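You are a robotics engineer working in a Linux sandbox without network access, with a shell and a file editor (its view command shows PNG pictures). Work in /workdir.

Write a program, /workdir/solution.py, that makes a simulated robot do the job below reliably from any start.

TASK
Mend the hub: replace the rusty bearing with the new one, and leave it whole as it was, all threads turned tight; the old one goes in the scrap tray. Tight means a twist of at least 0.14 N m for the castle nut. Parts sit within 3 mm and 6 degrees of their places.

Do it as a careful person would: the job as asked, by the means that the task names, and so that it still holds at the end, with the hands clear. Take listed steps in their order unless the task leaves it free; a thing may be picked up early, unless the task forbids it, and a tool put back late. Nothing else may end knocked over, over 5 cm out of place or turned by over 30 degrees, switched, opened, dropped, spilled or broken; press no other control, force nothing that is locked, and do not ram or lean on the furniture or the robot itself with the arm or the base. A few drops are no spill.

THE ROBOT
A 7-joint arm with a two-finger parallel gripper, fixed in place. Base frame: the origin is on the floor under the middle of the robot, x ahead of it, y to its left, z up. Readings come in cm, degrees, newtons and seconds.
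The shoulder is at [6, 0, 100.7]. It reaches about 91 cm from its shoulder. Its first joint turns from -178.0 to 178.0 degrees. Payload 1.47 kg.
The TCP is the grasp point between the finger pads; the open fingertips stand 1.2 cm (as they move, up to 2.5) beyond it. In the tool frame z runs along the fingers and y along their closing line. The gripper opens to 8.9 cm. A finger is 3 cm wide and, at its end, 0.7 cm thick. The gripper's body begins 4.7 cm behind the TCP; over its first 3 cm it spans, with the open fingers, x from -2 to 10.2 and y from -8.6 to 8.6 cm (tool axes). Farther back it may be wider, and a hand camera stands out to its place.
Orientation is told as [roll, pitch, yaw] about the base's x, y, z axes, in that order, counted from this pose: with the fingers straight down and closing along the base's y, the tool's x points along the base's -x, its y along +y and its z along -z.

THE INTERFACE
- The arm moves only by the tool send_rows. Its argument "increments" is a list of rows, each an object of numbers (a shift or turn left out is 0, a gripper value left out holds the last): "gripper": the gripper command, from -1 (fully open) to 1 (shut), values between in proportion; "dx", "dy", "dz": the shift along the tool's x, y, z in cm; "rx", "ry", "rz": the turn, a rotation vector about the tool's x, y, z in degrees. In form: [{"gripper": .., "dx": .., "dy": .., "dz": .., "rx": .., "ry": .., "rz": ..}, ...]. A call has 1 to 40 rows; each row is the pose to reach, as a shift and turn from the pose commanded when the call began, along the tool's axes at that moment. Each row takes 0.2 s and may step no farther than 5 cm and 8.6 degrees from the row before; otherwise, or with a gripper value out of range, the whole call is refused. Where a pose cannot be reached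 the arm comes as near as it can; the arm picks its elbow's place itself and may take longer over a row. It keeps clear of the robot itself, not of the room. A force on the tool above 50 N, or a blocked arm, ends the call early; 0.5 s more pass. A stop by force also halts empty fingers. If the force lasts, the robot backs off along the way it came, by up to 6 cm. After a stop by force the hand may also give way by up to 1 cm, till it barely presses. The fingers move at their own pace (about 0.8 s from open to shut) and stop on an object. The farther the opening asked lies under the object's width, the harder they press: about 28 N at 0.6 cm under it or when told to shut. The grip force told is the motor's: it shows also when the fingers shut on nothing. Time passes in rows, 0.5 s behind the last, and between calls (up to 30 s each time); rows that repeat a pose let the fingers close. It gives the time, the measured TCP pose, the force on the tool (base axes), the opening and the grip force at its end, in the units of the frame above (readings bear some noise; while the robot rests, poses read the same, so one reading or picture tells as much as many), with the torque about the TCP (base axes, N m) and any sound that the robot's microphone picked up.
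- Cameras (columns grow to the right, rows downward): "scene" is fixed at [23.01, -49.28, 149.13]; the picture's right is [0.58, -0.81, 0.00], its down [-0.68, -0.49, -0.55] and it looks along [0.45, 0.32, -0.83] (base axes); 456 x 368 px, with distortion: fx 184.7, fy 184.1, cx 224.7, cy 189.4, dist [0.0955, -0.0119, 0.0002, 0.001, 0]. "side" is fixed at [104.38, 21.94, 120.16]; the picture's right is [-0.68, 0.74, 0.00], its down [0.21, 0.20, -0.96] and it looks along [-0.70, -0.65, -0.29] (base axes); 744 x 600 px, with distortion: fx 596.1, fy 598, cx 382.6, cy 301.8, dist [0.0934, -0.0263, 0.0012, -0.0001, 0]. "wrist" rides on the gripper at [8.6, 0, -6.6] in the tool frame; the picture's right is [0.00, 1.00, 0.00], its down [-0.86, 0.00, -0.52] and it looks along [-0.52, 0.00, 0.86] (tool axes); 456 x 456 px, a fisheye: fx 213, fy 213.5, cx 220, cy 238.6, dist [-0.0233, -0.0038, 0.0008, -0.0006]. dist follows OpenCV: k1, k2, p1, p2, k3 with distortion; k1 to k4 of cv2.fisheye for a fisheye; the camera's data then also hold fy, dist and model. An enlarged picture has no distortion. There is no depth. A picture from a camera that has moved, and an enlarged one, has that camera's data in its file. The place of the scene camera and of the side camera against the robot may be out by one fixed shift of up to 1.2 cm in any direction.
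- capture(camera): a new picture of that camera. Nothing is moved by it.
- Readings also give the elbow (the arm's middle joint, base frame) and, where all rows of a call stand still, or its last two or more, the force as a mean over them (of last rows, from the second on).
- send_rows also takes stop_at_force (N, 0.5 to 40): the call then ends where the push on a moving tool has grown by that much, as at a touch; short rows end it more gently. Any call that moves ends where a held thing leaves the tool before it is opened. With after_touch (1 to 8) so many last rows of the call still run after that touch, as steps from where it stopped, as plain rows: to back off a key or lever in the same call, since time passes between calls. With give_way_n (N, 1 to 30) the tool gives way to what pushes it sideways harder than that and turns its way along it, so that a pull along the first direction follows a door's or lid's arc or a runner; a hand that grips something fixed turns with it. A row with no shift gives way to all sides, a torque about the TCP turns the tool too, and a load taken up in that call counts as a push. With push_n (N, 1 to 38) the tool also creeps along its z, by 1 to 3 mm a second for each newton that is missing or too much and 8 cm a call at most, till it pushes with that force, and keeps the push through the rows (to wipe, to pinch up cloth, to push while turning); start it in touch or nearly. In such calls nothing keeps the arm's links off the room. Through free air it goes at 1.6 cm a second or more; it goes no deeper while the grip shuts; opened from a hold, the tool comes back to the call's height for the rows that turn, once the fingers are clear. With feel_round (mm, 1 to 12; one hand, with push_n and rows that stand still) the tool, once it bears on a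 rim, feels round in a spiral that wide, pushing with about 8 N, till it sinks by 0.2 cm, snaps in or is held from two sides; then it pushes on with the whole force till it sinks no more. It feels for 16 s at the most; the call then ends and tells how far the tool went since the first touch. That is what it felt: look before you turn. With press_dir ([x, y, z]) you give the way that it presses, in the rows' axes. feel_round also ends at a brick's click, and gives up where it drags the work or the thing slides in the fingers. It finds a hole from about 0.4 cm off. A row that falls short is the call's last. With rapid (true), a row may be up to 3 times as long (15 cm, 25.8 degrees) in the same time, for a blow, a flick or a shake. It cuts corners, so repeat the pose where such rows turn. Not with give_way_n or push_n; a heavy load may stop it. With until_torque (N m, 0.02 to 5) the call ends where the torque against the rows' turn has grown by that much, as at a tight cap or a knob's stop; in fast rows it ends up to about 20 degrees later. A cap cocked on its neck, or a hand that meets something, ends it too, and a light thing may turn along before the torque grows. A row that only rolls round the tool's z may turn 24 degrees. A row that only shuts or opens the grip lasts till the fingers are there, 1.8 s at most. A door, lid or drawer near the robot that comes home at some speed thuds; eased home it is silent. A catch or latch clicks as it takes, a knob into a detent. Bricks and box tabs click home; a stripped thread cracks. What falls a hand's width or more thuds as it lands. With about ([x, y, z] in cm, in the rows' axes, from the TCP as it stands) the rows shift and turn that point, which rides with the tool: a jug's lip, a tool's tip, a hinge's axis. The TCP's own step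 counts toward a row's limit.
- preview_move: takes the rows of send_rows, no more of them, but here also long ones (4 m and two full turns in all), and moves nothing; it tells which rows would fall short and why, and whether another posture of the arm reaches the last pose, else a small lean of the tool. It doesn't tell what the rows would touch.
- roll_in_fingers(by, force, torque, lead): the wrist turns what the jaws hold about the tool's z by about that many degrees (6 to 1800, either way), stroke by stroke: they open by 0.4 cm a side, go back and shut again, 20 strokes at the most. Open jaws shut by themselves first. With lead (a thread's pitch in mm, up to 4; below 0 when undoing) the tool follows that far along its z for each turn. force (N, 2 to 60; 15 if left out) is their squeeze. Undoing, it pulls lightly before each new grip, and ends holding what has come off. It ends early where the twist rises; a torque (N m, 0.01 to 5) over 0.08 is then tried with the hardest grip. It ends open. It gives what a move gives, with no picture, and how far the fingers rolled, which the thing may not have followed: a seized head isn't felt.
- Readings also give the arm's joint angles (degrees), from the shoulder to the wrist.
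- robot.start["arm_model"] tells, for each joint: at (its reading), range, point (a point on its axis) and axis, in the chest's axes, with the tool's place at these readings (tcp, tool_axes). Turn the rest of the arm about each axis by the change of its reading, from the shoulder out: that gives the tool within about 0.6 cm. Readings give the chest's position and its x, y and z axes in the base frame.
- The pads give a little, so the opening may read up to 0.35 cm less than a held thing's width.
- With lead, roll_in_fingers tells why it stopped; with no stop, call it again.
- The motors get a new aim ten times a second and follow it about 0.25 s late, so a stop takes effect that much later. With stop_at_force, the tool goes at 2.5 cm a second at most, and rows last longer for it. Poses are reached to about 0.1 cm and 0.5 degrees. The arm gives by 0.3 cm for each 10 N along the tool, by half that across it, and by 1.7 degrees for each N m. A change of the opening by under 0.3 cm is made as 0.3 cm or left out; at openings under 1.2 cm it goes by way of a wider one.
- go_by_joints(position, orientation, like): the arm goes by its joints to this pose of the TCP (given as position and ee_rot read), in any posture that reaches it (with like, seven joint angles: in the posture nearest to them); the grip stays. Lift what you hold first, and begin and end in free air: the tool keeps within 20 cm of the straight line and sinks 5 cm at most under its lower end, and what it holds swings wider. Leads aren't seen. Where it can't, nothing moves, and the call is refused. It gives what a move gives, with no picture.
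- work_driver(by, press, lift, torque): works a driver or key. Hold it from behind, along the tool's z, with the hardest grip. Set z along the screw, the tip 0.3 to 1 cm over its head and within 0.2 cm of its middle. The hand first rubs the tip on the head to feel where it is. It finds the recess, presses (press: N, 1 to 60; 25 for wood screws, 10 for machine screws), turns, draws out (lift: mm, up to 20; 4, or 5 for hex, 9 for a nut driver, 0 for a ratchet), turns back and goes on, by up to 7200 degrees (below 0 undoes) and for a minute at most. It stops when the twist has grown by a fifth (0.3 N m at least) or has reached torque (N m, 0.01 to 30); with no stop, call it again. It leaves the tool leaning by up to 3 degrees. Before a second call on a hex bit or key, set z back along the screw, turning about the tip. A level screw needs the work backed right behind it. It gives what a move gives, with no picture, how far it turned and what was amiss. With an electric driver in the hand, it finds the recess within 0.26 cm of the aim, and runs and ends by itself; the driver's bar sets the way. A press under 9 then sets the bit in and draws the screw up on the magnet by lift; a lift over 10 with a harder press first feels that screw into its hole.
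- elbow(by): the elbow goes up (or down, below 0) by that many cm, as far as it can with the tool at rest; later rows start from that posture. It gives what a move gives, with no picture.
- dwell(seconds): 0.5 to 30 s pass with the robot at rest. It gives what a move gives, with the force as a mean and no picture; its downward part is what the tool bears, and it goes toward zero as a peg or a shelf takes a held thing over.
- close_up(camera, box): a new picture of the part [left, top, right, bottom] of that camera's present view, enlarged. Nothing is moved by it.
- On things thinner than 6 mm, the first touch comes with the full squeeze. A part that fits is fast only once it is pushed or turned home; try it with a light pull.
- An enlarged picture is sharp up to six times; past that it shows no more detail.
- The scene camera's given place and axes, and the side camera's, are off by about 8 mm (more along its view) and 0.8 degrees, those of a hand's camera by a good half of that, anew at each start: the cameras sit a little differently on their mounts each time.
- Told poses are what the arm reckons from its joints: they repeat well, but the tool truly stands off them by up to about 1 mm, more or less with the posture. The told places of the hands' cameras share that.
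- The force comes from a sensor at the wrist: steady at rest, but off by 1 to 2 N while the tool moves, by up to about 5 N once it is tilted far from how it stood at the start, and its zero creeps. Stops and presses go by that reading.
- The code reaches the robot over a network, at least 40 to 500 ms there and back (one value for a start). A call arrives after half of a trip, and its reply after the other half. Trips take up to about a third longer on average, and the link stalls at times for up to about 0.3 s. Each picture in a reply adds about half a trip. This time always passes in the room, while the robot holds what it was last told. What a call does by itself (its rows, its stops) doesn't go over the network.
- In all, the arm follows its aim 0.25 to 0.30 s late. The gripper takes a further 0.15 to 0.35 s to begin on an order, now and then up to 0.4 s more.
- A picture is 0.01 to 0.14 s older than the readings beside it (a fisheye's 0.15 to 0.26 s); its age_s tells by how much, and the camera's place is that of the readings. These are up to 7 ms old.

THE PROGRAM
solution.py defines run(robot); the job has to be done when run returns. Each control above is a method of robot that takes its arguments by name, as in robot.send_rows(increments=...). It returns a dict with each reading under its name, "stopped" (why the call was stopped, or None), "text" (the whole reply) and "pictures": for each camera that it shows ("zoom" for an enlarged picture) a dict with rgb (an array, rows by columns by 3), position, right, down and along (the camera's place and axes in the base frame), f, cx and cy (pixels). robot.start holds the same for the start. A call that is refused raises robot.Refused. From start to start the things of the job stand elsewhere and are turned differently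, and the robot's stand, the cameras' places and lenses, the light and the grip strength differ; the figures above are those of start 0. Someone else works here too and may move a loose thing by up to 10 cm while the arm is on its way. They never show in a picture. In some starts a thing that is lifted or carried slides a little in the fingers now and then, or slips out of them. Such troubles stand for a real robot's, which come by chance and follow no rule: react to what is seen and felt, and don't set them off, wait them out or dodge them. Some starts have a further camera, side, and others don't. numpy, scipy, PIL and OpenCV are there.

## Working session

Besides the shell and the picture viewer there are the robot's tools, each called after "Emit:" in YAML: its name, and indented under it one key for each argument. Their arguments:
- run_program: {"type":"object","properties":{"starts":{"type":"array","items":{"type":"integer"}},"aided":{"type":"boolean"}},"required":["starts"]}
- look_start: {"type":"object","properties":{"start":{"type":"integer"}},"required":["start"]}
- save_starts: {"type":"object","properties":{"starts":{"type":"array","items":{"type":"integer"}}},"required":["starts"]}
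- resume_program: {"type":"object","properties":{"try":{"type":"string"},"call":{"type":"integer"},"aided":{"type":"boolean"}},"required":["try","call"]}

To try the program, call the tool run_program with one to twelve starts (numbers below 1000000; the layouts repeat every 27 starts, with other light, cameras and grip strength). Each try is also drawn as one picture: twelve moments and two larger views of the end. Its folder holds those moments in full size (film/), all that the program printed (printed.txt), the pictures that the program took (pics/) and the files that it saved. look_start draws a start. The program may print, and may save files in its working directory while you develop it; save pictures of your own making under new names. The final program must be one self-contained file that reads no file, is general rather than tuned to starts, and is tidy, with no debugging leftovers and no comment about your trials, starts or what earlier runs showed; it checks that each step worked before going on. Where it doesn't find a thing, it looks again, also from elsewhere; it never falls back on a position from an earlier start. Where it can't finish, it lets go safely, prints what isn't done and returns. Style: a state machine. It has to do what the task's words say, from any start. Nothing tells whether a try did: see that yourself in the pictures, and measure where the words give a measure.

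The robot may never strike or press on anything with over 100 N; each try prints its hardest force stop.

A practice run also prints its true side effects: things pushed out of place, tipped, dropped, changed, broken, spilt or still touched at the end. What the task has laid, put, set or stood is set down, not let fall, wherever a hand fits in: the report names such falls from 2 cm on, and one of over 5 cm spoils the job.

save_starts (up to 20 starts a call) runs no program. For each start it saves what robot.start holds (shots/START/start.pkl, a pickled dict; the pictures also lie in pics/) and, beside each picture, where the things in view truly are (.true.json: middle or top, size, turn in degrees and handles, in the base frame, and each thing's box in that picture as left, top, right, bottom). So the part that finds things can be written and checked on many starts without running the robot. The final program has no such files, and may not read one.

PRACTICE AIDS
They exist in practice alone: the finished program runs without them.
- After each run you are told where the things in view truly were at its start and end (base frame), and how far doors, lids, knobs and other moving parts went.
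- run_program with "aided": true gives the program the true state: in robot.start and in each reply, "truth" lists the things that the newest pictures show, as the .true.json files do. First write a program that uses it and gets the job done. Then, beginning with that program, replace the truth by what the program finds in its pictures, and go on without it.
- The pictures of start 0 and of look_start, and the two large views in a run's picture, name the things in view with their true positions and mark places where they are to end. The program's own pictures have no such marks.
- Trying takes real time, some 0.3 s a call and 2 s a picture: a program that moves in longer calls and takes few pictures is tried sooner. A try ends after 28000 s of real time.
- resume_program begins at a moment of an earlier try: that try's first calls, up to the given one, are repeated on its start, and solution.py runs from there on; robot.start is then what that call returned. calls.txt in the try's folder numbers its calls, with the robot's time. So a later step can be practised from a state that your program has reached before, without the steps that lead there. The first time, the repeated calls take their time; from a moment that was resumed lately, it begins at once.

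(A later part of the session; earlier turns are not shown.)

```bash
cd /workdir && cat src/a_geometry.py src/b_shapes.py src/c_vision.py
```

```text
"""Replace the hub's rusty inner bearing.

The robot finds the hub, calibrates its wrist camera on it and maps the bench. It takes off the dust
cap and the castle nut, lifts off the hub with the outer bearing and the washers riding in it, lays
the rusty bearing in the scrap tray, seats the new one and builds everything up again. Each state
looks before it acts and checks what it did; a part that was dropped or moved is searched for.

Lengths are in cm, angles in degrees, forces in N.
"""
import collections
import dataclasses
import functools
import itertools
import math

import cv2
import numpy as np
from scipy.spatial.transform import Rotation

# ---------------------------------------------------------------- geometry

UP = np.array([0.0, 0.0, 1.0])
FLAT = np.array([1.0, 1.0, 0.0])
TOOL_ZERO = np.diag([-1.0, 1.0, -1.0])


def unit(v):
    return v / (np.linalg.norm(v, axis=-1, keepdims=True) + 1e-12)


def turn(rotation_vector):
    """Rotation matrix of a rotation vector in degrees."""
    return Rotation.from_rotvec(rotation_vector, degrees=True).as_matrix()


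def toward(heading):
    return np.array([math.cos(math.radians(heading)), math.sin(math.radians(heading)), 0.0])


def heading_of(v):
    return math.degrees(math.atan2(v[1], v[0]))


def wrap(angle, period=360.0):
    return (angle + period / 2) % period - period / 2


def apart(a, b):
    """Distance seen from above."""
    return float(np.linalg.norm((np.asarray(a) - b)[:2]))


def at_height(point, z):
    return np.array([point[0], point[1], z], float)


def attitude(heading, tilt=0.0):
    """Tool axes: fingers down, camera toward the heading, fingertips swung that way by the tilt."""
    s, c = math.sin(math.radians(tilt)), math.cos(math.radians(tilt))
    x, z = c * toward(heading) + s * UP, s * toward(heading) - c * UP
    return np.column_stack([x, np.cross(z, x), z])


def axes_of(ee_rot):
    return Rotation.from_euler('xyz', ee_rot, degrees=True).as_matrix() @ TOOL_ZERO


def ee_rot_of(axes):
    return Rotation.from_matrix(axes @ TOOL_ZERO).as_euler('xyz', degrees=True).tolist()


# ------------------------------------------------------------------ shapes

def fingertip(width):
    """How far the fingertips stand beyond the TCP."""
    return float(np.interp(width, [0, 2, 4, 5, 6, 7, 8.9], [2.45, 2.5, 2.4, 2.27, 2.08, 1.84, 1.2]))


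def hand_boxes(width, margin=0.0):
    """The hand as boxes in the tool's axes; the wrist and the camera come last."""
    half, tip = width / 2, fingertip(width)
    boxes = []
    for x, y, z in ((1.5, (half, half + 0.75), (tip - 1.2, tip)),
                    (1.6, (half, half + 1.5), (tip - 4.0, tip - 1.2)),
                    (1.5, (half - 0.3, half + 2.4), (-3.2, tip - 4.0)),
                    (1.2, (min(half, 2.0), half + 3.6), (-4.6, -3.2)),
                    (0.8, (5.0, min(half + 4.9, 8.6)), (-8.0, -4.2))):
        boxes += [([-x, y[0], z[0]], [x, y[1], z[1]]), ([-x, -y[1], z[0]], [x, -y[0], z[1]])]
    boxes += [([-2.7, -5.4, -8.0], [2.7, 5.4, -4.55]), ([-3.6, -5.4, -15.0], [3.6, 5.4, -8.0]),
              ([-5.7, -2.5, -12.6], [-3.0, 2.5, -7.2]), ([-4.5, -4.5, -24.0], [4.5, 4.5, -15.0]),
              ([7.0, -1.6, -10.5], [11.0, 1.6, -4.7])]
    return [(np.array(low) - margin, np.array(high) + margin) for low, high in boxes]


@functools.lru_cache(maxsize=None)
def hand_points(width):
    """Points that fill the hand."""
    boxes = [np.meshgrid(*(np.linspace(a, b, int((b - a) / 0.6) + 2) for a, b in zip(low, high)))
             for low, high in hand_boxes(width)]
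    return np.vstack([np.stack(box, axis=-1).reshape(-1, 3) for box in boxes])


class Shape:
    """A turned part: its outline as (radius, height) corners, and which of them show as rings.

    Walls are the pairs of corners whose sides show. Studs are (ring radius, radius, foot, top).
    """

    def __init__(self, outline, rings, walls=(), studs=None):
        self.outline = np.array(outline, float)
        self.radius, self.height = self.outline.max(0)
        self.bore = self.outline[:, 0].min()
        self.walls = [self.outline[list(pair)] for pair in walls]
        self.studs = studs
        self.solid = np.zeros((int(self.height * 50) + 3, int(self.radius * 50) + 3), np.uint8)
        cv2.fillPoly(self.solid, [np.round(self.outline * 50).astype(np.int32)], 1)
        self.solid = cv2.erode(self.solid, np.ones((3, 3), np.uint8))
        circles = [(np.array([0, 0, h]), r) for r, h in self.outline[list(rings)]]
        if studs:
            circles += [(studs[0] * toward(a) + studs[3] * UP, studs[1] * 0.8) for a in (45, 135, 225, 315)]
        self.points, self.directions = map(np.vstack, zip(*(self.ring(*c) for c in circles)))
        self.discs = circles
        self.hull = np.vstack([self.ring(h * UP, r)[0] for r, h in self.outline])

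    @staticmethod
    def ring(middle, radius):
        spokes = np.array([toward(a) for a in np.linspace(0, 360, int(16 + 18 * radius), endpoint=False)])
        return middle + radius * spokes, np.cross(UP, spokes)

    @staticmethod
    def line(a, b):
        steps = np.linspace(0.1, 0.9, max(2, int(np.linalg.norm(b - a) / 0.2)))[:, None]
        return a + steps * (b - a), np.tile(unit(b - a), (len(steps), 1))

    def contains(self, points):
        r = (np.hypot(points[..., 0], points[..., 1]) * 50 + 0.5).astype(int)
        h = np.floor(points[..., 2] * 50 + 0.5).astype(int)
        rows, columns = self.solid.shape
        inside = (h > 0) & (self.solid[np.clip(h, 0, rows - 1), np.minimum(r, columns - 1)] > 0)
        if self.studs:
            ring, radius, foot, top = self.studs
            off = np.abs(points[..., :2]) - ring * math.sqrt(0.5)
            inside |= ((np.hypot(off[..., 0], off[..., 1]) < radius) & (points[..., 2] > foot)
                       & (points[..., 2] < top - 0.03))
        return inside

    def hides(self, points, eye):
        """Which points the shape covers, seen from the eye (all in the shape's frame)."""
        rays = unit(eye - points)
        nearest = np.einsum('ij,ij->i', self.height / 2 * UP - points, rays)[:, None]
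        span = math.hypot(self.radius, self.height / 2)
        steps = np.linspace(0, 1, 70) ** 1.5 * np.minimum(2 * span, np.maximum(nearest + span, 0))
        steps += np.maximum(nearest - span, 0.06)
        return self.contains(points[:, None] + steps[..., None] * rays[:, None]).any(1)

    def edges(self, eye):
        parts = [(self.points, self.directions)]
        for (r0, h0), (r1, h1) in self.walls:
            lean = (r0 + (r1 - r0) / (h1 - h0) * (eye[2] - h0)) / (math.hypot(*eye[:2]) + 1e-9)
            for side in (-1, 1) if abs(lean) < 0.9 else ():
                spoke = toward(heading_of(eye) + side * math.degrees(math.acos(lean)))
                parts.append(self.line(r0 * spoke + h0 * UP, r1 * spoke + h1 * UP))
        points, directions = map(np.vstack, zip(*parts))
        seen = ~self.hides(points, eye)
        return points[seen], directions[seen]


class Stamped(Shape):
    """A flat part with a round hole: slabs of (corners, foot, top) that stand on one another."""

    def __init__(self, slabs, bore):
        self.radius = max(np.linalg.norm(corners, axis=1).max() for corners, _, _ in slabs)
        self.height, self.bore, self.walls = slabs[-1][2], bore, ()
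        self.tops = np.zeros((201, 201), np.float32)
        parts = [self.ring(h * UP, bore) for h in (0, slabs[0][2])]
        for corners, foot, top in slabs:
            cv2.fillPoly(self.tops, [np.round(corners[:, :2] * 50 + 100).astype(np.int32)], top)
            for a, b in zip(corners, np.roll(corners, 1, axis=0)):
                parts.append(self.line(a + top * UP, b + top * UP))
                if top - foot > 0.4:
                    parts.append(self.line(a + foot * UP, a + top * UP))
                if top - foot > 0.8:
                    parts.append(self.line(a + foot * UP, b + foot * UP))
        cv2.circle(self.tops, (100, 100), round(bore * 50), 0, -1)
        self.tops = cv2.erode(self.tops, np.ones((3, 3), np.uint8))
        self.points, self.directions = map(np.vstack, zip(*parts))
        self.discs = [(self.height * UP, self.radius)]
        self.hull = self.points

    def contains(self, points):
        x, y = (np.clip(points[..., i] * 50 + 100.5, 0, 200).astype(int) for i in (0, 1))
        return (points[..., 2] > 0.02) & (points[..., 2] < self.tops[y, x] - 0.02)


def castle_nut():
    slabs = [(np.array([1.385 * toward(a) for a in range(30, 390, 60)]), 0, 1.07)]
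    tooth = np.array([[0.88, -0.265, 0], [1.12, -0.265, 0], [1.12, 0.265, 0], [0.88, 0.265, 0]])
    return Stamped(slabs + [(tooth @ turn(a * UP), 1.07, 1.58) for a in range(0, 360, 60)], 0.87)


def toothed_washer():
    tooth = ((1.31, -13), (1.57, -2), (1.57, 2), (1.31, 13))
    return Stamped([(np.array([r * toward(a + b) for a in range(0, 360, 30) for r, b in tooth]), 0, 0.2)], 0.84)


CAP = Shape([(2.55, 0), (2.78, 0), (2.78, 0.15), (2.68, 0.2), (2.49, 4.1), (1.5, 4.3), (0, 4.4), (0, 4.25),
             (2.4, 3.95)], rings=(0, 1, 2, 4), walls=[(3, 4)])
NUT = castle_nut()
LOCK_WASHER = toothed_washer()
WASHER = Shape([(0.85, 0), (1.92, 0), (1.92, 0.3), (0.85, 0.3)], rings=(1, 2, 3))
OUTER_BEARING = Shape([(1.0, 0), (1.7, 0), (1.97, 1.5), (1.97, 1.7), (1.0, 1.7)], rings=(0, 1, 3, 4), walls=[(1, 2)])
BEARING = Shape([(1.29, 0), (2.27, 0), (2.27, 0.15), (2.09, 1.51), (1.88, 1.51), (1.88, 1.6), (1.29, 1.6)],
                rings=(0, 1, 3, 5, 6), walls=[(2, 3)])
HUB = Shape([(2.3, 0), (3.2, 0), (3.2, 1.45), (6.17, 1.45), (6.17, 2.2), (2.74, 2.2), (2.74, 5.9), (2.5, 5.9),
             (2.5, 6.5), (2.08, 6.5)], rings=(3, 4, 6, 9), walls=[(5, 6)], studs=(4.99, 0.52, 2.2, 4.5))
RIDERS = Shape([(0.85, 5.8), (1.97, 5.8), (1.97, 8.0), (0.85, 8.0)], rings=(2,))  # what rides in the hub
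SPINDLE = Shape([(0, 0), (1.7, 0), (1.7, 3.4), (1.24, 3.4), (1.24, 5.2), (0.98, 7.5), (0.98, 10.1), (0.8, 10.25),
                 (0.8, 12.8), (0.66, 12.95), (0, 12.95)], rings=(8, 9), walls=[(7, 8)])
THREAD_PITCH = 1.5  # mm
PLATE_REACH, PLATE_HEIGHT = 9.0, 0.8
BLOCK_REACH, BLOCK_HEIGHT = 2.9, 2.6
TRAY_SIZE, TRAY_RIM, TRAY_FLOOR = np.array([13.0, 11.0]), 3.0, 0.4


# ------------------------------------------------------------------ vision

FISHEYE_REACH = 1.02  # radians off the axis within which the wrist camera is used
EDGE_CONTRAST = 14.0  # Lab difference at which an edge counts half


class View:
    """A picture with its camera model and, for the wrist camera, the hand's pose and opening."""

    def __init__(self, picture, hand=None, mount_error=np.zeros(6)):
        self.rgb = np.asarray(picture['rgb'], np.uint8)
        self.lab = cv2.cvtColor(self.rgb.astype(np.float32) / 255, cv2.COLOR_RGB2Lab)
        self.told_eye = np.array(picture['position'], float)
        self.told_axes = unit(np.array([picture[k] for k in ('right', 'down', 'along')], float))
        self.focal = np.array([picture['f'], picture.get('fy', picture['f'])])
        self.middle = np.array([picture['cx'], picture['cy']])
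        self.fisheye = picture.get('model') == 'fisheye'
        self.dist = list(picture.get('dist', [0.0] * 4))
        self.hand = hand
        self.edge_maps = {}
        self.remount(mount_error)

    def remount(self, error):
        """Correct the told camera pose by a shift and a turn in the tool's axes."""
        tool = self.hand[1] if self.hand else np.eye(3)
        self.eye = self.told_eye + tool @ error[:3]
        self.axes = self.told_axes @ turn(tool @ error[3:]).T

    def project(self, points):
        d = (points - self.eye) @ self.axes.T
        r = np.hypot(d[..., 0], d[..., 1]) + 1e-9
        k = self.dist
        if self.fisheye:
            t = np.minimum(np.arctan2(r, d[..., 2]), 1.5)
            q = t * t
            image_r = t * (1 + q * (k[0] + q * (k[1] + q * (k[2] + q * k[3]))))
        else:
            t = np.minimum(r / np.maximum(d[..., 2], 1e-3), 2.5)
            image_r = t * (1 + t * t * (k[0] + t * t * k[1]))
        return self.middle + self.focal * d[..., :2] * (image_r / r)[..., None]

    def shows(self, points):
        """Which points lie in the picture and are not behind the hand."""
        px = self.project(points)
        seen = np.all((px > 2) & (px < np.array(self.rgb.shape[1::-1]) - 3), axis=-1)
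        if self.fisheye:
            seen &= unit(points - self.eye) @ self.axes[2] > math.cos(FISHEYE_REACH)
        if self.hand:
            position, axes, width = self.hand
            eye = (self.eye - position) @ axes
            ray = (points - position) @ axes - eye
            for low, high in hand_boxes(width, margin=0.15)[:-2]:
                a, b = (low - eye) / (ray + 1e-9), (high - eye) / (ray + 1e-9)
                enter, leave = np.minimum(a, b).max(-1), np.maximum(a, b).min(-1)
                seen &= ~((enter < leave) & (enter > 0) & (enter < 1))
        return seen

    def sample(self, image, points):
        """Values of an image of this view at an array (rows, columns, 3) of points."""
        return cv2.remap(image, self.project(points).astype(np.float32), None, cv2.INTER_LINEAR)

    def edge_map(self, blur):
        """Edge strength (0 to 1) times the cosine and sine of twice the edge's direction."""
        if blur not in self.edge_maps:
            smooth = cv2.GaussianBlur(self.lab, (0, 0), blur)
            gx, gy = (cv2.Sobel(smooth, cv2.CV_32F, *d) * (blur + 1) * 0.3 for d in ((1, 0), (0, 1)))
            xx, xy, yy = (gx * gx).sum(2), (gx * gy).sum(2), (gy * gy).sum(2)
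            size = np.sqrt(xx + yy) + 1e-6
            self.edge_maps[blur] = np.dstack([xx - yy, 2 * xy]) / (size * (size + EDGE_CONTRAST))[..., None]
        return self.edge_maps[blur]


class Pose:
    """Where a part is: the middle of its underside, its axes, and how well pictures bear that out."""

    def __init__(self, origin, axes=np.eye(3), score=0.0):
        self.origin, self.axes, self.score = np.array(origin, float), axes, score

    def point(self, local):
        return self.origin + np.asarray(local, float) @ self.axes.T

    def local(self, points):
        return (points - self.origin) @ self.axes

    def moved(self, twist):
        return Pose(self.origin + twist[:3], turn(twist[3:]) @ self.axes, self.score)

    @property
    def tilt(self):
        return math.degrees(math.acos(np.clip(self.axes[2, 2], -1, 1)))

    @property
    def yaw(self):
        return heading_of(self.axes[:, 0])


def visible_edges(view, shape, pose, others=()):
    """Points and directions of the shape's edges that the view can show."""
    points, directions = shape.edges(pose.local(view.eye))
    points, directions = pose.point(points), directions @ pose.axes.T
    seen = view.shows(points)
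    for other, where in others:
        seen &= ~other.hides(where.local(points), where.local(view.eye))
    return points[seen], directions[seen]


def fit(views, shape, pose, freedoms, others=(), rounds=4):
    """Lay the shape's edges on those in the views.

    Each freedom is a twist (shift, turn) that spans the range to be searched. The search narrows
    from round to round while the pictures are looked at more sharply.
    """
    random = np.random.default_rng(0)
    freedoms = np.array(freedoms, float)
    spread = 1.0
    for left in range(rounds - 1, -1, -1):
        terms = []
        for view in views:
            points, directions = visible_edges(view, shape, pose, others)
            if len(points) < 12:
                continue
            px = view.project(points)
            along = unit(view.project(points + 0.01 * directions) - px)
            normal = np.column_stack([along[:, 1] ** 2 - along[:, 0] ** 2, -2 * along[:, 0] * along[:, 1]])
            shifts = np.array([view.project(pose.moved(0.01 * f).point(pose.local(points))) - px for f in freedoms])
            shifts = (100 * shifts).astype(np.float32)
            reach = spread * np.linalg.norm(shifts, axis=2).mean(1).max()
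            blur = int(np.clip(2 ** round(math.log2(max(reach / 10, 1))), 1, 4)) if left else 1
            terms.append((view.edge_map(blur), px.astype(np.float32), shifts, normal.astype(np.float32)))
        if not terms:
            return Pose(pose.origin, pose.axes)
        best, size = np.zeros(len(freedoms)), spread
        for count in (900, 200, 120, 120):
            steps = best + size * random.uniform(-1, 1, (count, len(freedoms)))
            steps[0] = best
            scores = sum(np.einsum('snk,nk->s', cv2.remap(edges, px + np.tensordot(
                steps.astype(np.float32), shifts, 1), None, cv2.INTER_LINEAR), normal)
                for edges, px, shifts, normal in terms)
            best, size = steps[np.argmax(scores)], size * 0.4
        pose = pose.moved(best @ freedoms)
        pose.score = float(scores.max() / sum(len(term[1]) for term in terms))
        spread *= 0.3
    return pose


def best_of(poses):
    return max(poses, key=lambda pose: pose.score)


def fit_turned(views, shape, pose, freedoms, period, others=()):
    """The same for a shape that may stand turned about its axis, and looks alike after each period."""
    if not period:
        return fit(views, shape, pose, freedoms, others)
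    axis = pose.axes[:, 2]
    starts = [pose.moved(np.r_[0, 0, 0, angle * axis]) for angle in np.arange(-period / 2, period / 2, 10)]
    return best_of(fit(views, shape, start, freedoms + spins(5 * axis), others) for start in starts)


def slides(*shifts):
    return [np.r_[s, 0, 0, 0] for s in shifts]


def spins(*turns):
    return [np.r_[0, 0, 0, t] for t in turns]


def level(reach):
    return slides([reach, 0, 0], [0, reach, 0])


def across(view, point, reach, depth):
    """Freedoms across the line of sight and along it."""
    ray = unit(point - view.eye)
    side = unit(np.cross(ray, view.axes[0]))
    return slides(reach * side, reach * np.cross(ray, side), depth * ray)


def mount_error(views, sightings):
    """The wrist camera's mounting error and the place of one fixed point seen in several views.

    The sightings are reckoned with the camera as told. Also gives the greatest miss in cm.
    """
    rows, misses = [np.eye(6, 9) / 0.5], [np.zeros(6)]
    for view, seen in zip(views, sightings):
        tool, ray = view.hand[1], seen - view.eye
        weight = (np.eye(3) - 0.75 * np.outer(unit(ray), unit(ray))) / 0.04
        swing = np.cross(tool.T, ray).T * math.pi / 180
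        rows.append(weight @ np.hstack([tool, swing, -np.eye(3)]))
        misses.append(-weight @ seen)
    rows, misses = np.vstack(rows), np.concatenate(misses)
    solution = np.linalg.lstsq(rows, misses, rcond=None)[0]
    return solution[:6], solution[6:], 0.04 * float(np.abs(rows @ solution - misses)[6:].max())


def grid(middle, half, cell):
    steps = np.arange(-half, half + cell / 2, cell)
    return np.stack(np.broadcast_arrays(middle[0] + steps[:, None], middle[1] + steps, middle[2]), axis=-1)


def disc(radius, cell):
    steps = np.arange(-int(radius / cell), int(radius / cell) + 1) * cell
    return (np.hypot(steps[:, None], steps) <= radius + 1e-6).astype(np.uint8)


def colour_mask(view, colour, bench_rgb):
    """Pixels of a named colour, judged against the bench's so that the light does not matter."""
    ratio = np.log((cv2.GaussianBlur(view.rgb.astype(np.float32), (0, 0), 1) + 2) / (bench_rgb + 2))
    light = ratio[..., 1].astype(np.float32)
    red, blue = ratio[..., 0] - light, ratio[..., 2] - light
    masks = {'green': (red < -0.22) & (blue < 0.2) & (light > -2.2),
             'red': (red > 0.7) & (blue > -0.15),
             'rust': (red > 0.35) & (blue < -0.3) & (light < -0.65),
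             'blue': (red < -0.2) & (blue > 0.35),
             'black': (light < -0.75) & (np.abs(red) < 0.25) & (blue > -0.15),
             'brass': (blue < -0.28) & (red > -0.1) & (red < 0.45)}
    if colour in masks:
        return masks[colour].astype(np.float32)
    slope = np.hypot(cv2.Sobel(light, cv2.CV_32F, 1, 0), cv2.Sobel(light, cv2.CV_32F, 0, 1)) / 8
    thing = (np.hypot(red, blue) > 0.1) | (light < -0.8) | (light > 0.35) | (slope > 0.06)
    bare = 1 - cv2.morphologyEx(thing.astype(np.uint8), cv2.MORPH_CLOSE, np.ones((5, 5), np.uint8))
    _, labels, stats, _ = cv2.connectedComponentsWithStats(bare, connectivity=4)
    thing = (bare == 0) | (stats[labels, cv2.CC_STAT_AREA] < 500)
    if colour == 'steel':
        thing &= ~(masks['green'] | masks['red'] | masks['rust'] | (blue < -0.8))
    return thing.astype(np.float32)


def colour_share(views, colour, bench_rgb, points):
    """For each point, the share of the views that show it in this colour."""
    seen = [view.shows(points) for view in views]
    hits = sum(s * view.sample(colour_mask(view, colour, bench_rgb), points) for s, view in zip(seen, views))
    return (hits / np.maximum(sum(seen), 1)).astype(np.float32)


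def patches(share, points, radius, least):
    """Places where the share is high over a disc of this radius and low around it, with their strength."""
    cell = points[1, 0, 0] - points[0, 0, 0]
    inner, outer = disc(radius, cell), disc(radius + 2.0, cell)
    inside, around = (cv2.filter2D(share, -1, k.astype(np.float32)) for k in (inner, outer))
    strength = inside / inner.sum() - (around - inside) / (outer.sum() - inner.sum())
    strength = cv2.GaussianBlur(strength, (0, 0), 1)
    peaks = np.argwhere((strength == cv2.dilate(strength, outer)) & (strength > least))
    return sorted(((points[i, j], float(strength[i, j])) for i, j in peaks), key=lambda peak: -peak[1])
```

```bash
cd /workdir && cat src/d_bench.py src/e_arm.py
```

```text
# ------------------------------------------------------------- bench model

@dataclasses.dataclass(eq=False)
class Part:
    """A loose part and what is known of it."""

    name: str
    shape: Shape
    colour: str
    seat: float             # height of its underside over the bench when it is mounted
    width: float            # opening of the fingers that hold it
    grip_height: float      # height of the fingertips over its underside
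    least_score: float      # a fit below this is something else
    period: float = 0.0     # it looks the same after this turn; 0 for a round part
    phase: float = 0.0      # heading, from its yaw, that suits the fingers
    lies: tuple = ('upright', 'inverted', 'sideways')
    tinted: float = 0.0     # radius of a ring on its top that shows its colour, where that tells it from others
    touch: float = 3.0      # force that tells that it has been set down
    pose: Pose = None
    last_seen: np.ndarray = None

    def middle(self, pose):
        return pose.point(self.shape.height / 2 * UP)

    def lowest(self, pose):
        return float(pose.point(self.shape.hull)[:, 2].min())

    def resting(self, lie, place, heading=0.0):
        """Its pose when it lies that way on a level place."""
        axes = turn(heading * UP) @ turn([0, {'upright': 0, 'sideways': 90, 'inverted': 180}[lie], 0])
        rise = self.width / 2 if lie == 'sideways' else self.shape.height / 2
        return Pose(place + rise * UP - self.shape.height / 2 * axes[:, 2], axes)


class Bench:
    """How high things stand around the spindle, seen from above."""

    CELL = 0.5
    MARGINS = (0.0, 0.5, 1.0, 1.5)

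    def __init__(self, foot):
        self.z = foot[2]
        self.foot = foot
        self.points = grid(foot, 44, self.CELL)
        self.clutter = np.zeros(self.points.shape[:2], np.float32)
        self.tray = None

    def cells(self, points):
        index = np.round((points[..., :2] - self.points[0, 0, :2]) / self.CELL).astype(int)
        index = np.clip(index, 0, len(self.clutter) - 1)
        return index[..., 0], index[..., 1]

    def distances(self, middle):
        return np.linalg.norm(self.points[..., :2] - middle[:2], axis=-1)

    def carve(self, views, bench_rgb):
        """A place is free from that height on where some view shows bare bench through it."""
        masks = [colour_mask(view, 'thing', bench_rgb) for view in views]
        filled = np.ones(self.clutter.shape, bool)
        self.clutter[:] = 0
        for height in (0.3, *range(1, 10), *range(10, 30, 2)):
            points = self.points[filled][None] + height * UP
            free = sum(view.shows(points) & (view.sample(mask, points) < 0.5) for view, mask in zip(views, masks))
            filled[filled] = free[0] == 0
            self.clutter[filled] = height + 0.7
            if not filled.any():
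                break
        self.clutter = cv2.morphologyEx(self.clutter, cv2.MORPH_CLOSE, disc(1.0, self.CELL))
        self.clutter[(self.distances(self.foot) <= PLATE_REACH) & (self.clutter > 0)] = PLATE_HEIGHT
        self.clutter[self.distances(self.foot) <= BLOCK_REACH] = BLOCK_HEIGHT

    def in_tray(self, points, margin=0.0):
        return np.all(np.abs(self.tray.local(points)[..., :2]) <= TRAY_SIZE / 2 + margin, axis=-1)

    def forget(self, where):
        """Take something that is known by its shape out of the clutter."""
        self.clutter[where & (self.distances(self.foot) > PLATE_REACH - 0.5)] = 0

    def heights(self, placed):
        """The clutter with the tray and these (shape, pose) pairs standing on it."""
        heights = self.clutter.copy()
        if self.tray:
            heights[self.in_tray(self.points, 0.1)] = TRAY_RIM
            heights[self.in_tray(self.points, -0.5)] = TRAY_FLOOR
        for shape, pose in placed:
            for middle, radius in shape.discs:
                top = pose.point(middle)[2] - self.z + radius * math.sin(math.radians(pose.tilt))
                covered = self.distances(pose.point(middle)) <= radius + 0.1
                heights[covered] = np.maximum(heights[covered], top)
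        return heights

    def grown(self, placed):
        """The heights, widened by each of the margins."""
        heights = self.heights(placed)
        return [cv2.dilate(heights, disc(margin, self.CELL)) for margin in self.MARGINS]

    def underside(self, position, axes, opening):
        """How low the hand hangs over each place."""
        points = position + hand_points(round(opening, 1)) @ axes.T
        lowest = np.full(self.clutter.shape, 99, np.float32)
        np.minimum.at(lowest, self.cells(points), points[:, 2] - self.z)
        return lowest

    def room(self, grown, position, axes, opening):
        """The widest margin that the hand keeps from everything; below 0, the more so the more it is in the way."""
        lowest = self.underside(position, axes, opening)
        overlaps = [np.maximum(heights - lowest, 0)[heights > 0].sum() for heights in grown]
        kept = [margin for margin, overlap in zip(self.MARGINS, overlaps) if overlap == 0]
        return max(kept, default=-1 - math.log1p(overlaps[0]))


# --------------------------------------------------------------------- arm

FULL_OPENING = 8.9
CAMERA_PLACE = np.array([8.6, 0.0, -6.6])
NEAREST, FARTHEST = 33.0, 67.0  # distances from the shoulder between which the hand works freely


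class Trouble(Exception):
    """A step did not work."""


class Slipped(Trouble):
    """The held part has left the fingers."""


class Arm:
    """Moves in the base frame, and pictures from the wrist."""

    def __init__(self, robot):
        self.robot = robot
        self.shoulder = np.add(robot.start['chest position'], robot.start['arm_model']['point'][1])
        self.opening = FULL_OPENING
        self.held_width = None
        self.mount_error = np.zeros(6)
        self.note(robot.start, resync=True)
        self.first_view = self.wide_view()

    def note(self, reply, resync=False):
        """Take in a reply; with resync, later moves count from where the tool is."""
        self.reply, self.settled = reply, False
        self.hand = (np.array(reply['position']), axes_of(reply['ee_rot']), reply['grip_width'])
        if resync:
            self.position, self.axes = self.hand[:2]

    @property
    def frame(self):
        return Pose(*self.hand[:2])

    @property
    def joints(self):
        return self.reply['joint angles']

    def way_to(self, position, axes):
        """Shift and turn in the tool's axes; a roll goes the way that the last joint allows."""
        spin = Rotation.from_matrix(self.axes.T @ axes).as_rotvec(degrees=True)
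        angle = np.linalg.norm(spin)
        if abs(spin[2]) > max(0.95 * angle, 90) and abs(self.joints[6] + spin[2]) > 180:
            spin *= 1 - 360 / angle
        return self.axes.T @ (position - self.position), spin

    def row(self, shift, spin):
        values = [1 - 2 * self.opening / FULL_OPENING, *shift, *spin]
        return dict(zip(('gripper', 'dx', 'dy', 'dz', 'rx', 'ry', 'rz'), map(float, values)))

    def can_reach(self, poses):
        rows = [self.row(*self.way_to(*pose)) for pose in poses]
        try:
            return 'fall short' not in self.robot.preview_move(increments=rows)['text']
        except self.robot.Refused:
            return False

    def move(self, position=None, axes=None, step=4.5, guard=None, rest=1):
        """Go straight to a pose. With a guard, a push of that force ends the move: tells if one did."""
        position = self.position if position is None else position
        axes = self.axes if axes is None else axes
        shift, spin = self.way_to(position, axes)
        count = max(np.linalg.norm(shift) / step, np.linalg.norm(spin) / 8, 0.1)
        count = math.ceil(count if guard else count * math.pi / 2)
        if count + rest > 40:
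            half_way = (self.position + position) / 2, self.axes @ turn(spin / 2)
            return self.move(*half_way, step, guard, 0) or self.move(position, axes, step, guard, rest)
        shares = np.arange(1, count + 1) / count
        if not guard:
            shares = (1 - np.cos(shares * math.pi)) / 2
        rows = [self.row(share * shift, share * spin) for share in [*shares, *[1.0] * rest]]
        reply = self.robot.send_rows(increments=rows, **({'stop_at_force': guard} if guard else {}))
        short = 'out of reach' in reply['text']
        self.position, self.axes = position, axes
        self.note(reply, resync=short or bool(reply['stopped']))
        if self.held_width and ('left the tool' in reply['text'] or self.hand[2] < self.held_width - 0.55):
            raise Slipped('the part slipped out of the fingers')
        if short:
            raise Trouble('a pose is out of reach')
        if reply['stopped'] and not (guard and 'as much as was asked' in reply['text']):
            raise Trouble(f'the arm was stopped: {reply["stopped"]}')
        return bool(reply['stopped'])

    def trim(self):
        """Take out what the last move missed its aim by."""
        position, axes = self.position, self.axes
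        for _ in range(3):
            if np.linalg.norm(self.hand[0] - position) < 0.05:
                break
            self.note(self.reply, resync=True)
            self.move(position, axes, rest=3)

    def sink(self, z, guard, slow=1.0):
        """Go straight down to a height, the last stretch slowly; tells if a touch ended it."""
        if self.position[2] > z + slow and self.move(at_height(self.position, z + slow), step=0.5, guard=guard + 1):
            return True
        return slow > 0 and self.move(at_height(self.position, z), step=0.15, guard=guard)

    def set_opening(self, opening):
        self.opening = float(np.clip(opening, 0, FULL_OPENING))
        self.move(rest=2)

    def go_by_joints(self, position, axes):
        """Go to a pose in free air, with the elbow up and the wrist unwound."""
        like = [heading_of(position - self.shoulder), 0, 0, 100, 0, 60, 0]
        reply = self.robot.go_by_joints(position=position.tolist(), orientation=ee_rot_of(axes), like=like)
        self.note(reply, resync=True)

    def roll(self, calls=5, **how):
        """Turn what lies between the fingers until the robot gives a reason to stop; returns its words."""
        for _ in range(calls):
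            self.note(self.robot.roll_in_fingers(**how), resync=True)
            if 'stopped:' in self.reply['text']:
                return self.reply['text'].split('stopped:')[1].strip()
        return 'it turns on and on'

    def settle(self):
        """Let the arm come to rest: a picture is a little older than the readings beside it."""
        if not self.settled:
            self.note(self.robot.dwell(seconds=0.6))
            self.settled = True

    def wide_view(self):
        self.settle()
        return View(self.robot.capture(camera='wrist')['pictures']['wrist'], self.hand, self.mount_error)

    def close_view(self, point, half):
        """An enlarged picture of what lies within half of the point."""
        self.settle()
        first = self.first_view
        point = Pose(*first.hand[:2]).point(self.frame.local(point))
        side, down, _ = (freedom[:3] for freedom in across(first, point, half, 0))
        corners = first.project(point + np.array([side, -side, down, -down]))
        size = np.array(first.rgb.shape[1::-1])
        reach = np.clip(np.ptp(corners, axis=0).max() / 2, size[0] / 12, size[0] / 3.5)
        middle = np.clip(corners.mean(0), reach, size - reach)
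        box = [int(v) for v in (*(middle - reach), *(middle + reach))]
        return View(self.robot.close_up(camera='wrist', box=box)['pictures']['zoom'], self.hand, self.mount_error)
```

```bash
cd /workdir && cat src/f_site.py
```

```text
# ----------------------------------------------------------------- looking

USUAL_BENCH_HEIGHT = 74.0
HUB_SEAT, FLANGE_TOP = 3.4, 2.2
TRAVEL_HEIGHT = 18.0
LOOK_HEIGHT = 34.0

# Poses about the hub: (turn, tilt, back, aside, height).
CALIBRATION_POSES = ((0, 20, 25, 0, 34), (0, 50, 22, 0, 26), (65, 20, 12, -13, 27), (0, 30, 10, 0, 22),
                     (0, 0, 8.6, 0, 24), (-65, 20, 12, 13, 27))
SURVEY_POSES = ((-50, 20, 18, 20, 28), (0, 10, 25, 0, 30), (50, 20, 18, -20, 28), (0, 20, 8, 0, 30))
FURTHER_POSES = ((-30, 0, 6, 24, 24), (0, 0, 30, 16, 24), (0, 0, 30, -16, 24), (30, 0, 6, -24, 24))


class Site:
    """What the robot knows of the bench, and the looking that keeps it up to date."""

    def __init__(self, arm):
        self.arm = arm
        self.cap = Part('dust cap', CAP, 'steel', 9.3, 5.48, 1.1, 0.25)
        self.nut = Part('castle nut', NUT, 'black', 11.45, 2.4, 0.3, 0.12, period=60, phase=30)
        self.lock_washer = Part('toothed washer', LOCK_WASHER, 'blue', 11.2, 3.1, 0.0, 0.25, period=30,
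                                lies=('upright',), tinted=1.15)
        self.washer = Part('spindle washer', WASHER, 'brass', 10.9, 3.84, 0.0, 0.25, lies=('upright',), tinted=1.75)
        self.outer_bearing = Part('outer bearing', OUTER_BEARING, 'steel', 9.2, 3.9, 0.9, 0.25)
        self.hub = Part('hub', HUB, 'green', HUB_SEAT, 5.47, 3.0, 0.22, period=90, lies=('upright',), touch=7.0)
        self.old_bearing = Part('rusty bearing', BEARING, 'rust', 3.4, 4.45, 0.15, 0.2,
                                lies=('upright', 'sideways'), tinted=1.6)
        self.new_bearing = Part('new bearing', BEARING, 'steel', 3.4, 4.45, 0.15, 0.33)
        self.parts = [self.cap, self.nut, self.lock_washer, self.washer, self.outer_bearing, self.hub,
                      self.old_bearing, self.new_bearing]
        self.bench = None
        self.bench_rgb = None
        self.heading = None
        self.views = []

    # -- what is known

    def on_spindle(self, part):
        return part.pose is not None and part.pose.tilt < 45 and apart(part.pose.origin, self.bench.foot) < 0.6

    def above_seat(self, part):
        return part.pose.origin[2] - self.bench.z - part.seat

    def seated(self, part):
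        return self.on_spindle(part) and abs(self.above_seat(part)) < 0.3

    def seat_pose(self, part, yaw=0.0):
        return Pose(self.bench.foot + part.seat * UP, turn(yaw * UP))

    def placed(self, but=None):
        """Shapes and poses of what is known; a part is left out with all that shares its axis."""
        placed = [(SPINDLE, Pose(self.bench.foot))] + [(p.shape, p.pose) for p in self.parts if p.pose and p is not but]
        if self.hub.pose:
            placed.append((RIDERS, self.hub.pose))
        return [item for item in placed if not (but and but.pose and apart(item[1].origin, but.pose.origin) < 0.6)]

    # -- getting about

    def travel(self, position, axes, height=TRAVEL_HEIGHT):
        """Go up to where nothing is in the way, across, and down again with care."""
        arm, safe = self.arm, self.bench.z + height
        if apart(arm.position, position) > 1.0 or np.linalg.norm(arm.way_to(position, axes)[1]) > 10:
            if arm.position[2] < safe - 0.1:
                arm.move(at_height(arm.position, safe), step=2.5)
            arm.move(at_height(position, max(position[2], safe)), axes)
        else:
            arm.move(at_height(position, max(position[2], arm.position[2])), axes)
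        if arm.position[2] > position[2] + 0.1 and arm.sink(position[2], guard=6, slow=0):
            raise Trouble('something is in the way')

    def pose_about(self, point, turned, tilt, back, aside, height):
        position = point - back * toward(self.heading) + aside * toward(self.heading + 90)
        return at_height(position, self.bench.z + height), attitude(self.heading + turned, tilt)

    def tour(self, poses):
        """Go to each of these poses about the hub that the arm can reach."""
        for about in poses:
            pose = self.pose_about(self.bench.foot, *about)
            if apart(pose[0], self.arm.shoulder) > NEAREST and self.arm.can_reach([pose]):
                self.travel(*pose)
                yield pose

    def go_home(self):
        """Stand back from the hub with the elbow up and the wrist unwound."""
        home = self.pose_about(self.bench.foot, *CALIBRATION_POSES[0])
        self.travel(home[0], self.arm.axes)
        self.arm.go_by_joints(*home)

    def straighten_arm(self):
        if max(abs(self.arm.joints[2]), abs(self.arm.joints[4])) > 45:
            self.go_home()

    # -- the hub, the camera and the bench

    def hub_guesses(self):
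        """Green patches in the pictures at hand, then in pictures from all round."""
        arm = self.arm
        views = [View(p) for name, p in arm.robot.start['pictures'].items() if name != 'wrist'] + [arm.first_view]
        yield from self.green_patches(views)
        for heading in (0, -45, -90, -135, 45, 90, 135):
            arm.go_by_joints(at_height(arm.shoulder + 38 * toward(heading), USUAL_BENCH_HEIGHT + 38),
                             attitude(heading, 35))
            yield from self.green_patches([arm.wide_view()])

    def green_patches(self, views):
        points = grid(at_height(self.arm.shoulder, USUAL_BENCH_HEIGHT + HUB_SEAT + FLANGE_TOP), 80, 1.0)
        share = sum(colour_share([v], 'green', np.median(v.rgb[v.rgb.max(2) > 25], 0), points) for v in views)
        found = patches(share / len(views), points, HUB.radius, 0.12)
        return [point for point, _ in found if 30 < apart(point, self.arm.shoulder) < 76][:2]

    def find_hub(self):
        arm = self.arm
        for guess in self.hub_guesses():
            azimuth = heading_of(guess - arm.shoulder)
            arm.go_by_joints(at_height(guess - 22 * toward(azimuth), USUAL_BENCH_HEIGHT + LOOK_HEIGHT),
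                             attitude(azimuth, 35))
            for flange in self.green_patches([arm.wide_view()]):
                view = arm.close_view(flange, 11)
                pose = self.fit_capped_hub([view], Pose(flange - FLANGE_TOP * UP), across(view, flange, 2.0, 3.0))
                pose = fit_turned([view], HUB, pose, level(0.1), self.hub.period, [(CAP, self.cap_on(pose))])
                if pose.score > self.hub.least_score:
                    return self.set_hub(pose)
        raise Trouble('the hub was not found')

    def cap_on(self, hub_pose):
        return Pose(hub_pose.origin + (self.cap.seat - HUB_SEAT) * UP)

    def fit_capped_hub(self, views, pose, freedoms):
        for _ in range(2):
            pose = fit(views, HUB, pose, freedoms, [(CAP, self.cap_on(pose))])
            freedoms = 0.4 * np.array(freedoms)
        return pose

    def set_hub(self, pose):
        azimuth = heading_of(pose.origin - self.arm.shoulder)
        self.heading = azimuth + wrap(pose.yaw - azimuth, 90)
        self.bench = Bench(pose.origin - HUB_SEAT * UP)
        self.hub.pose = self.seat_pose(self.hub, self.heading)
        self.cap.pose = self.seat_pose(self.cap)
        for part in self.parts:
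            part.last_seen = self.bench.foot

    def calibrate(self):
        """Learn how the wrist camera sits on its mount from views of the flange from all sides."""
        arm, hub = self.arm, self.hub.pose
        flange = hub.point(FLANGE_TOP * UP)
        arm.mount_error = np.zeros(6)
        close, sightings, self.views = [], [], []
        for _ in self.tour(CALIBRATION_POSES):
            view = arm.close_view(flange, 9)
            pose = self.fit_capped_hub([view], hub, across(view, flange, 1.5, 1.2) + spins(3 * UP))
            if pose.score > self.hub.least_score:
                close.append(view)
                sightings.append(pose.point(FLANGE_TOP * UP))
            self.views.append(arm.wide_view())
        error, flange, miss = mount_error(close, sightings)
        if len(close) < 5 or miss > 0.12:
            raise Trouble('the views of the hub do not agree')
        arm.mount_error = error
        for view in close + self.views:
            view.remount(error)
        pose = self.fit_capped_hub(close, Pose(flange - FLANGE_TOP * UP, hub.axes), spins(3 * UP))
        self.set_hub(pose)

    def survey(self, poses=SURVEY_POSES, keep=False):
        """Look over the bench and map what stands on it."""
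        bench = self.bench
        self.views = self.views if keep else []
        self.views += [self.arm.wide_view() for _ in self.tour(poses)]
        near = grid(bench.foot - 10 * toward(self.heading), 20, 2.0)
        self.bench_rgb = np.median(np.vstack([v.sample(v.rgb, near)[v.shows(near)] for v in self.views]), 0)
        bench.carve(self.views, self.bench_rgb)
        self.see_tray(self.views)
        for part in self.parts:
            if part.pose:
                self.note(part, part.pose)

    def see_tray(self, views):
        """Find the red tray in these views; tells if they show it whole."""
        bench = self.bench
        share = colour_share(views, 'red', self.bench_rgb, bench.points + 0.8 * TRAY_RIM * UP)
        red = cv2.morphologyEx((share > 0.6).astype(np.uint8), cv2.MORPH_OPEN, disc(0.5, bench.CELL))
        count, labels = cv2.connectedComponents(red)
        for label in range(1, count):
            middle, size, angle = cv2.minAreaRect(bench.points[labels == label][:, :2].astype(np.float32))
            if np.all(np.abs(sorted(size, reverse=True) - TRAY_SIZE) < 2.2):
                bench.tray = Pose([*middle, bench.z], turn((angle + 90 * (size[0] < size[1])) * UP))
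                bench.forget(bench.in_tray(bench.points, 1.5))
                return True
        return False

    def see_tray_again(self, tilt):
        """Make sure of the tray's place, looking past what the hand holds."""
        back = (attitude(0, tilt) @ CAMERA_PLACE)[0] + 18
        pose = self.pose_about(self.bench.tray.origin, 0, tilt, back, 0, TRAVEL_HEIGHT + 4)
        if self.arm.can_reach([pose]):
            self.travel(*pose)
            if self.see_tray([self.arm.wide_view()]):
                return
        self.bench.tray = None
        self.survey()
        if self.bench.tray is None:
            raise Trouble('the scrap tray was not found')

    def see_axis(self, tilt=0.0, height=TRAVEL_HEIGHT):
        """Measure the spindle's axis from above, with the hand as it will work there."""
        arm, bench = self.arm, self.bench
        back = max((attitude(0, tilt) @ CAMERA_PLACE)[0], 6.5)
        self.travel(*self.pose_about(bench.foot, 0, tilt, back, 0, height), height)
        view = arm.close_view(bench.foot + SPINDLE.height * UP, 2.5)
        pose = fit([view], SPINDLE, Pose(bench.foot), level(0.2))
        if pose.score < 0.2:
            raise Trouble('the spindle cannot be made out')
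        bench.foot = pose.origin

    # -- the parts

    def note(self, part, pose):
        part.pose, part.last_seen = pose, pose.origin
        self.bench.forget(self.bench.distances(part.middle(pose)) <= part.shape.radius + 1.5)

    def recognise(self, part, pose, view):
        """Take a fitted pose for the part's if the edges and the colour bear it out; tells if they do."""
        part.pose = None
        if pose.score < part.least_score:
            return False
        if part.tinted and pose.tilt < 45:
            ring = pose.point(Shape.ring(part.shape.height * UP, part.tinted)[0])[None]
            if colour_share([view], part.colour, self.bench_rgb, ring).mean() < 0.25:
                return False
        self.note(part, pose)
        return True

    def look(self, part, guess, reach=0.8):
        """Look at the place where the part should be; tells if it is there."""
        view = self.arm.close_view(part.middle(guess), part.shape.radius + reach + 1)
        part.pose, period = guess, part.period
        if not self.on_spindle(part):
            freedoms, others = level(reach), self.placed(but=part)
            if 45 < guess.tilt < 135:
                freedoms, period = freedoms + spins(8 * UP), 0
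        elif part in (self.cap, self.hub):
            freedoms, others = level(0.2) + slides(reach * UP), []
        else:
            guess = Pose(at_height(self.bench.foot, guess.origin[2]), guess.axes)
            freedoms, others = slides(0.1 * view.hand[1][:, 1], reach * UP), [(SPINDLE, Pose(self.bench.foot))]
        return self.recognise(part, fit_turned([view], part.shape, guess, freedoms, period, others), view)

    def viewpoints(self, point):
        """Free poses from which a place is seen, each from another side."""
        grown = self.bench.grown(self.placed())
        for turned, tilt, back in ((0, 0, -2), (0, 40, 14), (70, 0, -2), (-70, 0, -2), (60, 40, 14), (-60, 40, 14),
                                   (0, 55, 25), (0, -10, -6)):
            heading = self.heading + turned
            pose = at_height(point - back * toward(heading), self.bench.z + TRAVEL_HEIGHT), attitude(heading, tilt)
            if (apart(pose[0], self.arm.shoulder) > NEAREST and self.bench.room(grown, *pose, FULL_OPENING) >= 1
                    and self.arm.can_reach([pose])):
                yield pose

    def look_from_above(self, part, guess):
        """Go and look at the place where the part should be, from a second side too if need be."""
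        for pose in itertools.islice(self.viewpoints(part.middle(guess)), 2):
            self.travel(*pose)
            if self.look(part, guess):
                return True
        return False

    def examine(self, part, place):
        """Look at a place from two sides; tells if the part lies there, whichever way."""
        views = []
        for pose in itertools.islice(self.viewpoints(place), 2):
            self.travel(*pose)
            views.append(self.arm.close_view(place + part.shape.height / 2 * UP, part.shape.radius + 3))
        if not views:
            return False
        others, rough = self.placed(), []
        for lie in part.lies:
            headings = range(0, 360, 20) if lie == 'sideways' else range(0, int(part.period) or 1, 15)
            freedoms = level(1.5) + slides(0.5 * UP) + spins(8 * UP)
            rough.append(best_of(fit(views, part.shape, part.resting(lie, place, h), freedoms, others) for h in headings))
        freedoms = level(0.3) + slides(0.3 * UP) + spins([8, 0, 0], [0, 8, 0], [0, 0, 6])
        return self.recognise(part, best_of(fit(views, part.shape, pose, freedoms, others) for pose in rough), views[0])

    def ground(self):
        """The places on which a dropped part may lie."""
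        bench = self.bench
        points = bench.points + np.minimum(bench.heights([]), TRAY_FLOOR)[..., None] * UP
        if self.hub.pose:
            points[bench.distances(self.hub.pose.origin) < HUB.radius, 2] = self.hub.pose.origin[2] + FLANGE_TOP
        return points

    def likely_places(self, part, colour):
        """Where the survey shows a patch of the part's size in this colour, the most likely first."""
        bench, points = self.bench, self.ground()
        share = colour_share(self.views, colour, self.bench_rgb, points + part.shape.height / 2 * UP)
        known = [p for p in self.parts if p.pose and p is not self.hub]
        places = [(point, strength - apart(point, part.last_seen) / 150) for point, strength in
                  patches(share, points, part.shape.radius, 0.15)
                  if apart(point, bench.foot) > 2 and all(apart(point, p.pose.origin) > p.shape.radius for p in known)]
        return [point for point, _ in sorted(places, key=lambda place: -place[1])]

    def search(self, part):
        """Find a part wherever it lies: on the spindle, on the hub, in the tray or on the bench."""
        part.pose = None
        if apart(part.last_seen, self.bench.foot) < 4:
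            if self.look_from_above(part, self.seat_pose(part).moved(np.r_[0.3 * UP, 0, 0, 0])):
                return
        elif self.examine(part, self.ground()[self.bench.cells(part.last_seen)]):
            return
        self.survey()
        self.comb(part)

    def comb(self, part):
        """Examine the places that the survey suggests; failing those, survey further out."""
        tried = []
        for further, colour in ((False, part.colour), (True, part.colour), (False, 'thing')):
            if further:
                self.survey(FURTHER_POSES, keep=True)
            fresh = [p for p in self.likely_places(part, colour) if all(apart(p, t) > 1.5 for t in tried)]
            for place in fresh[:4]:
                tried.append(place)
                if self.examine(part, place):
                    return
        raise Trouble(f'the {part.name} was not found')
```

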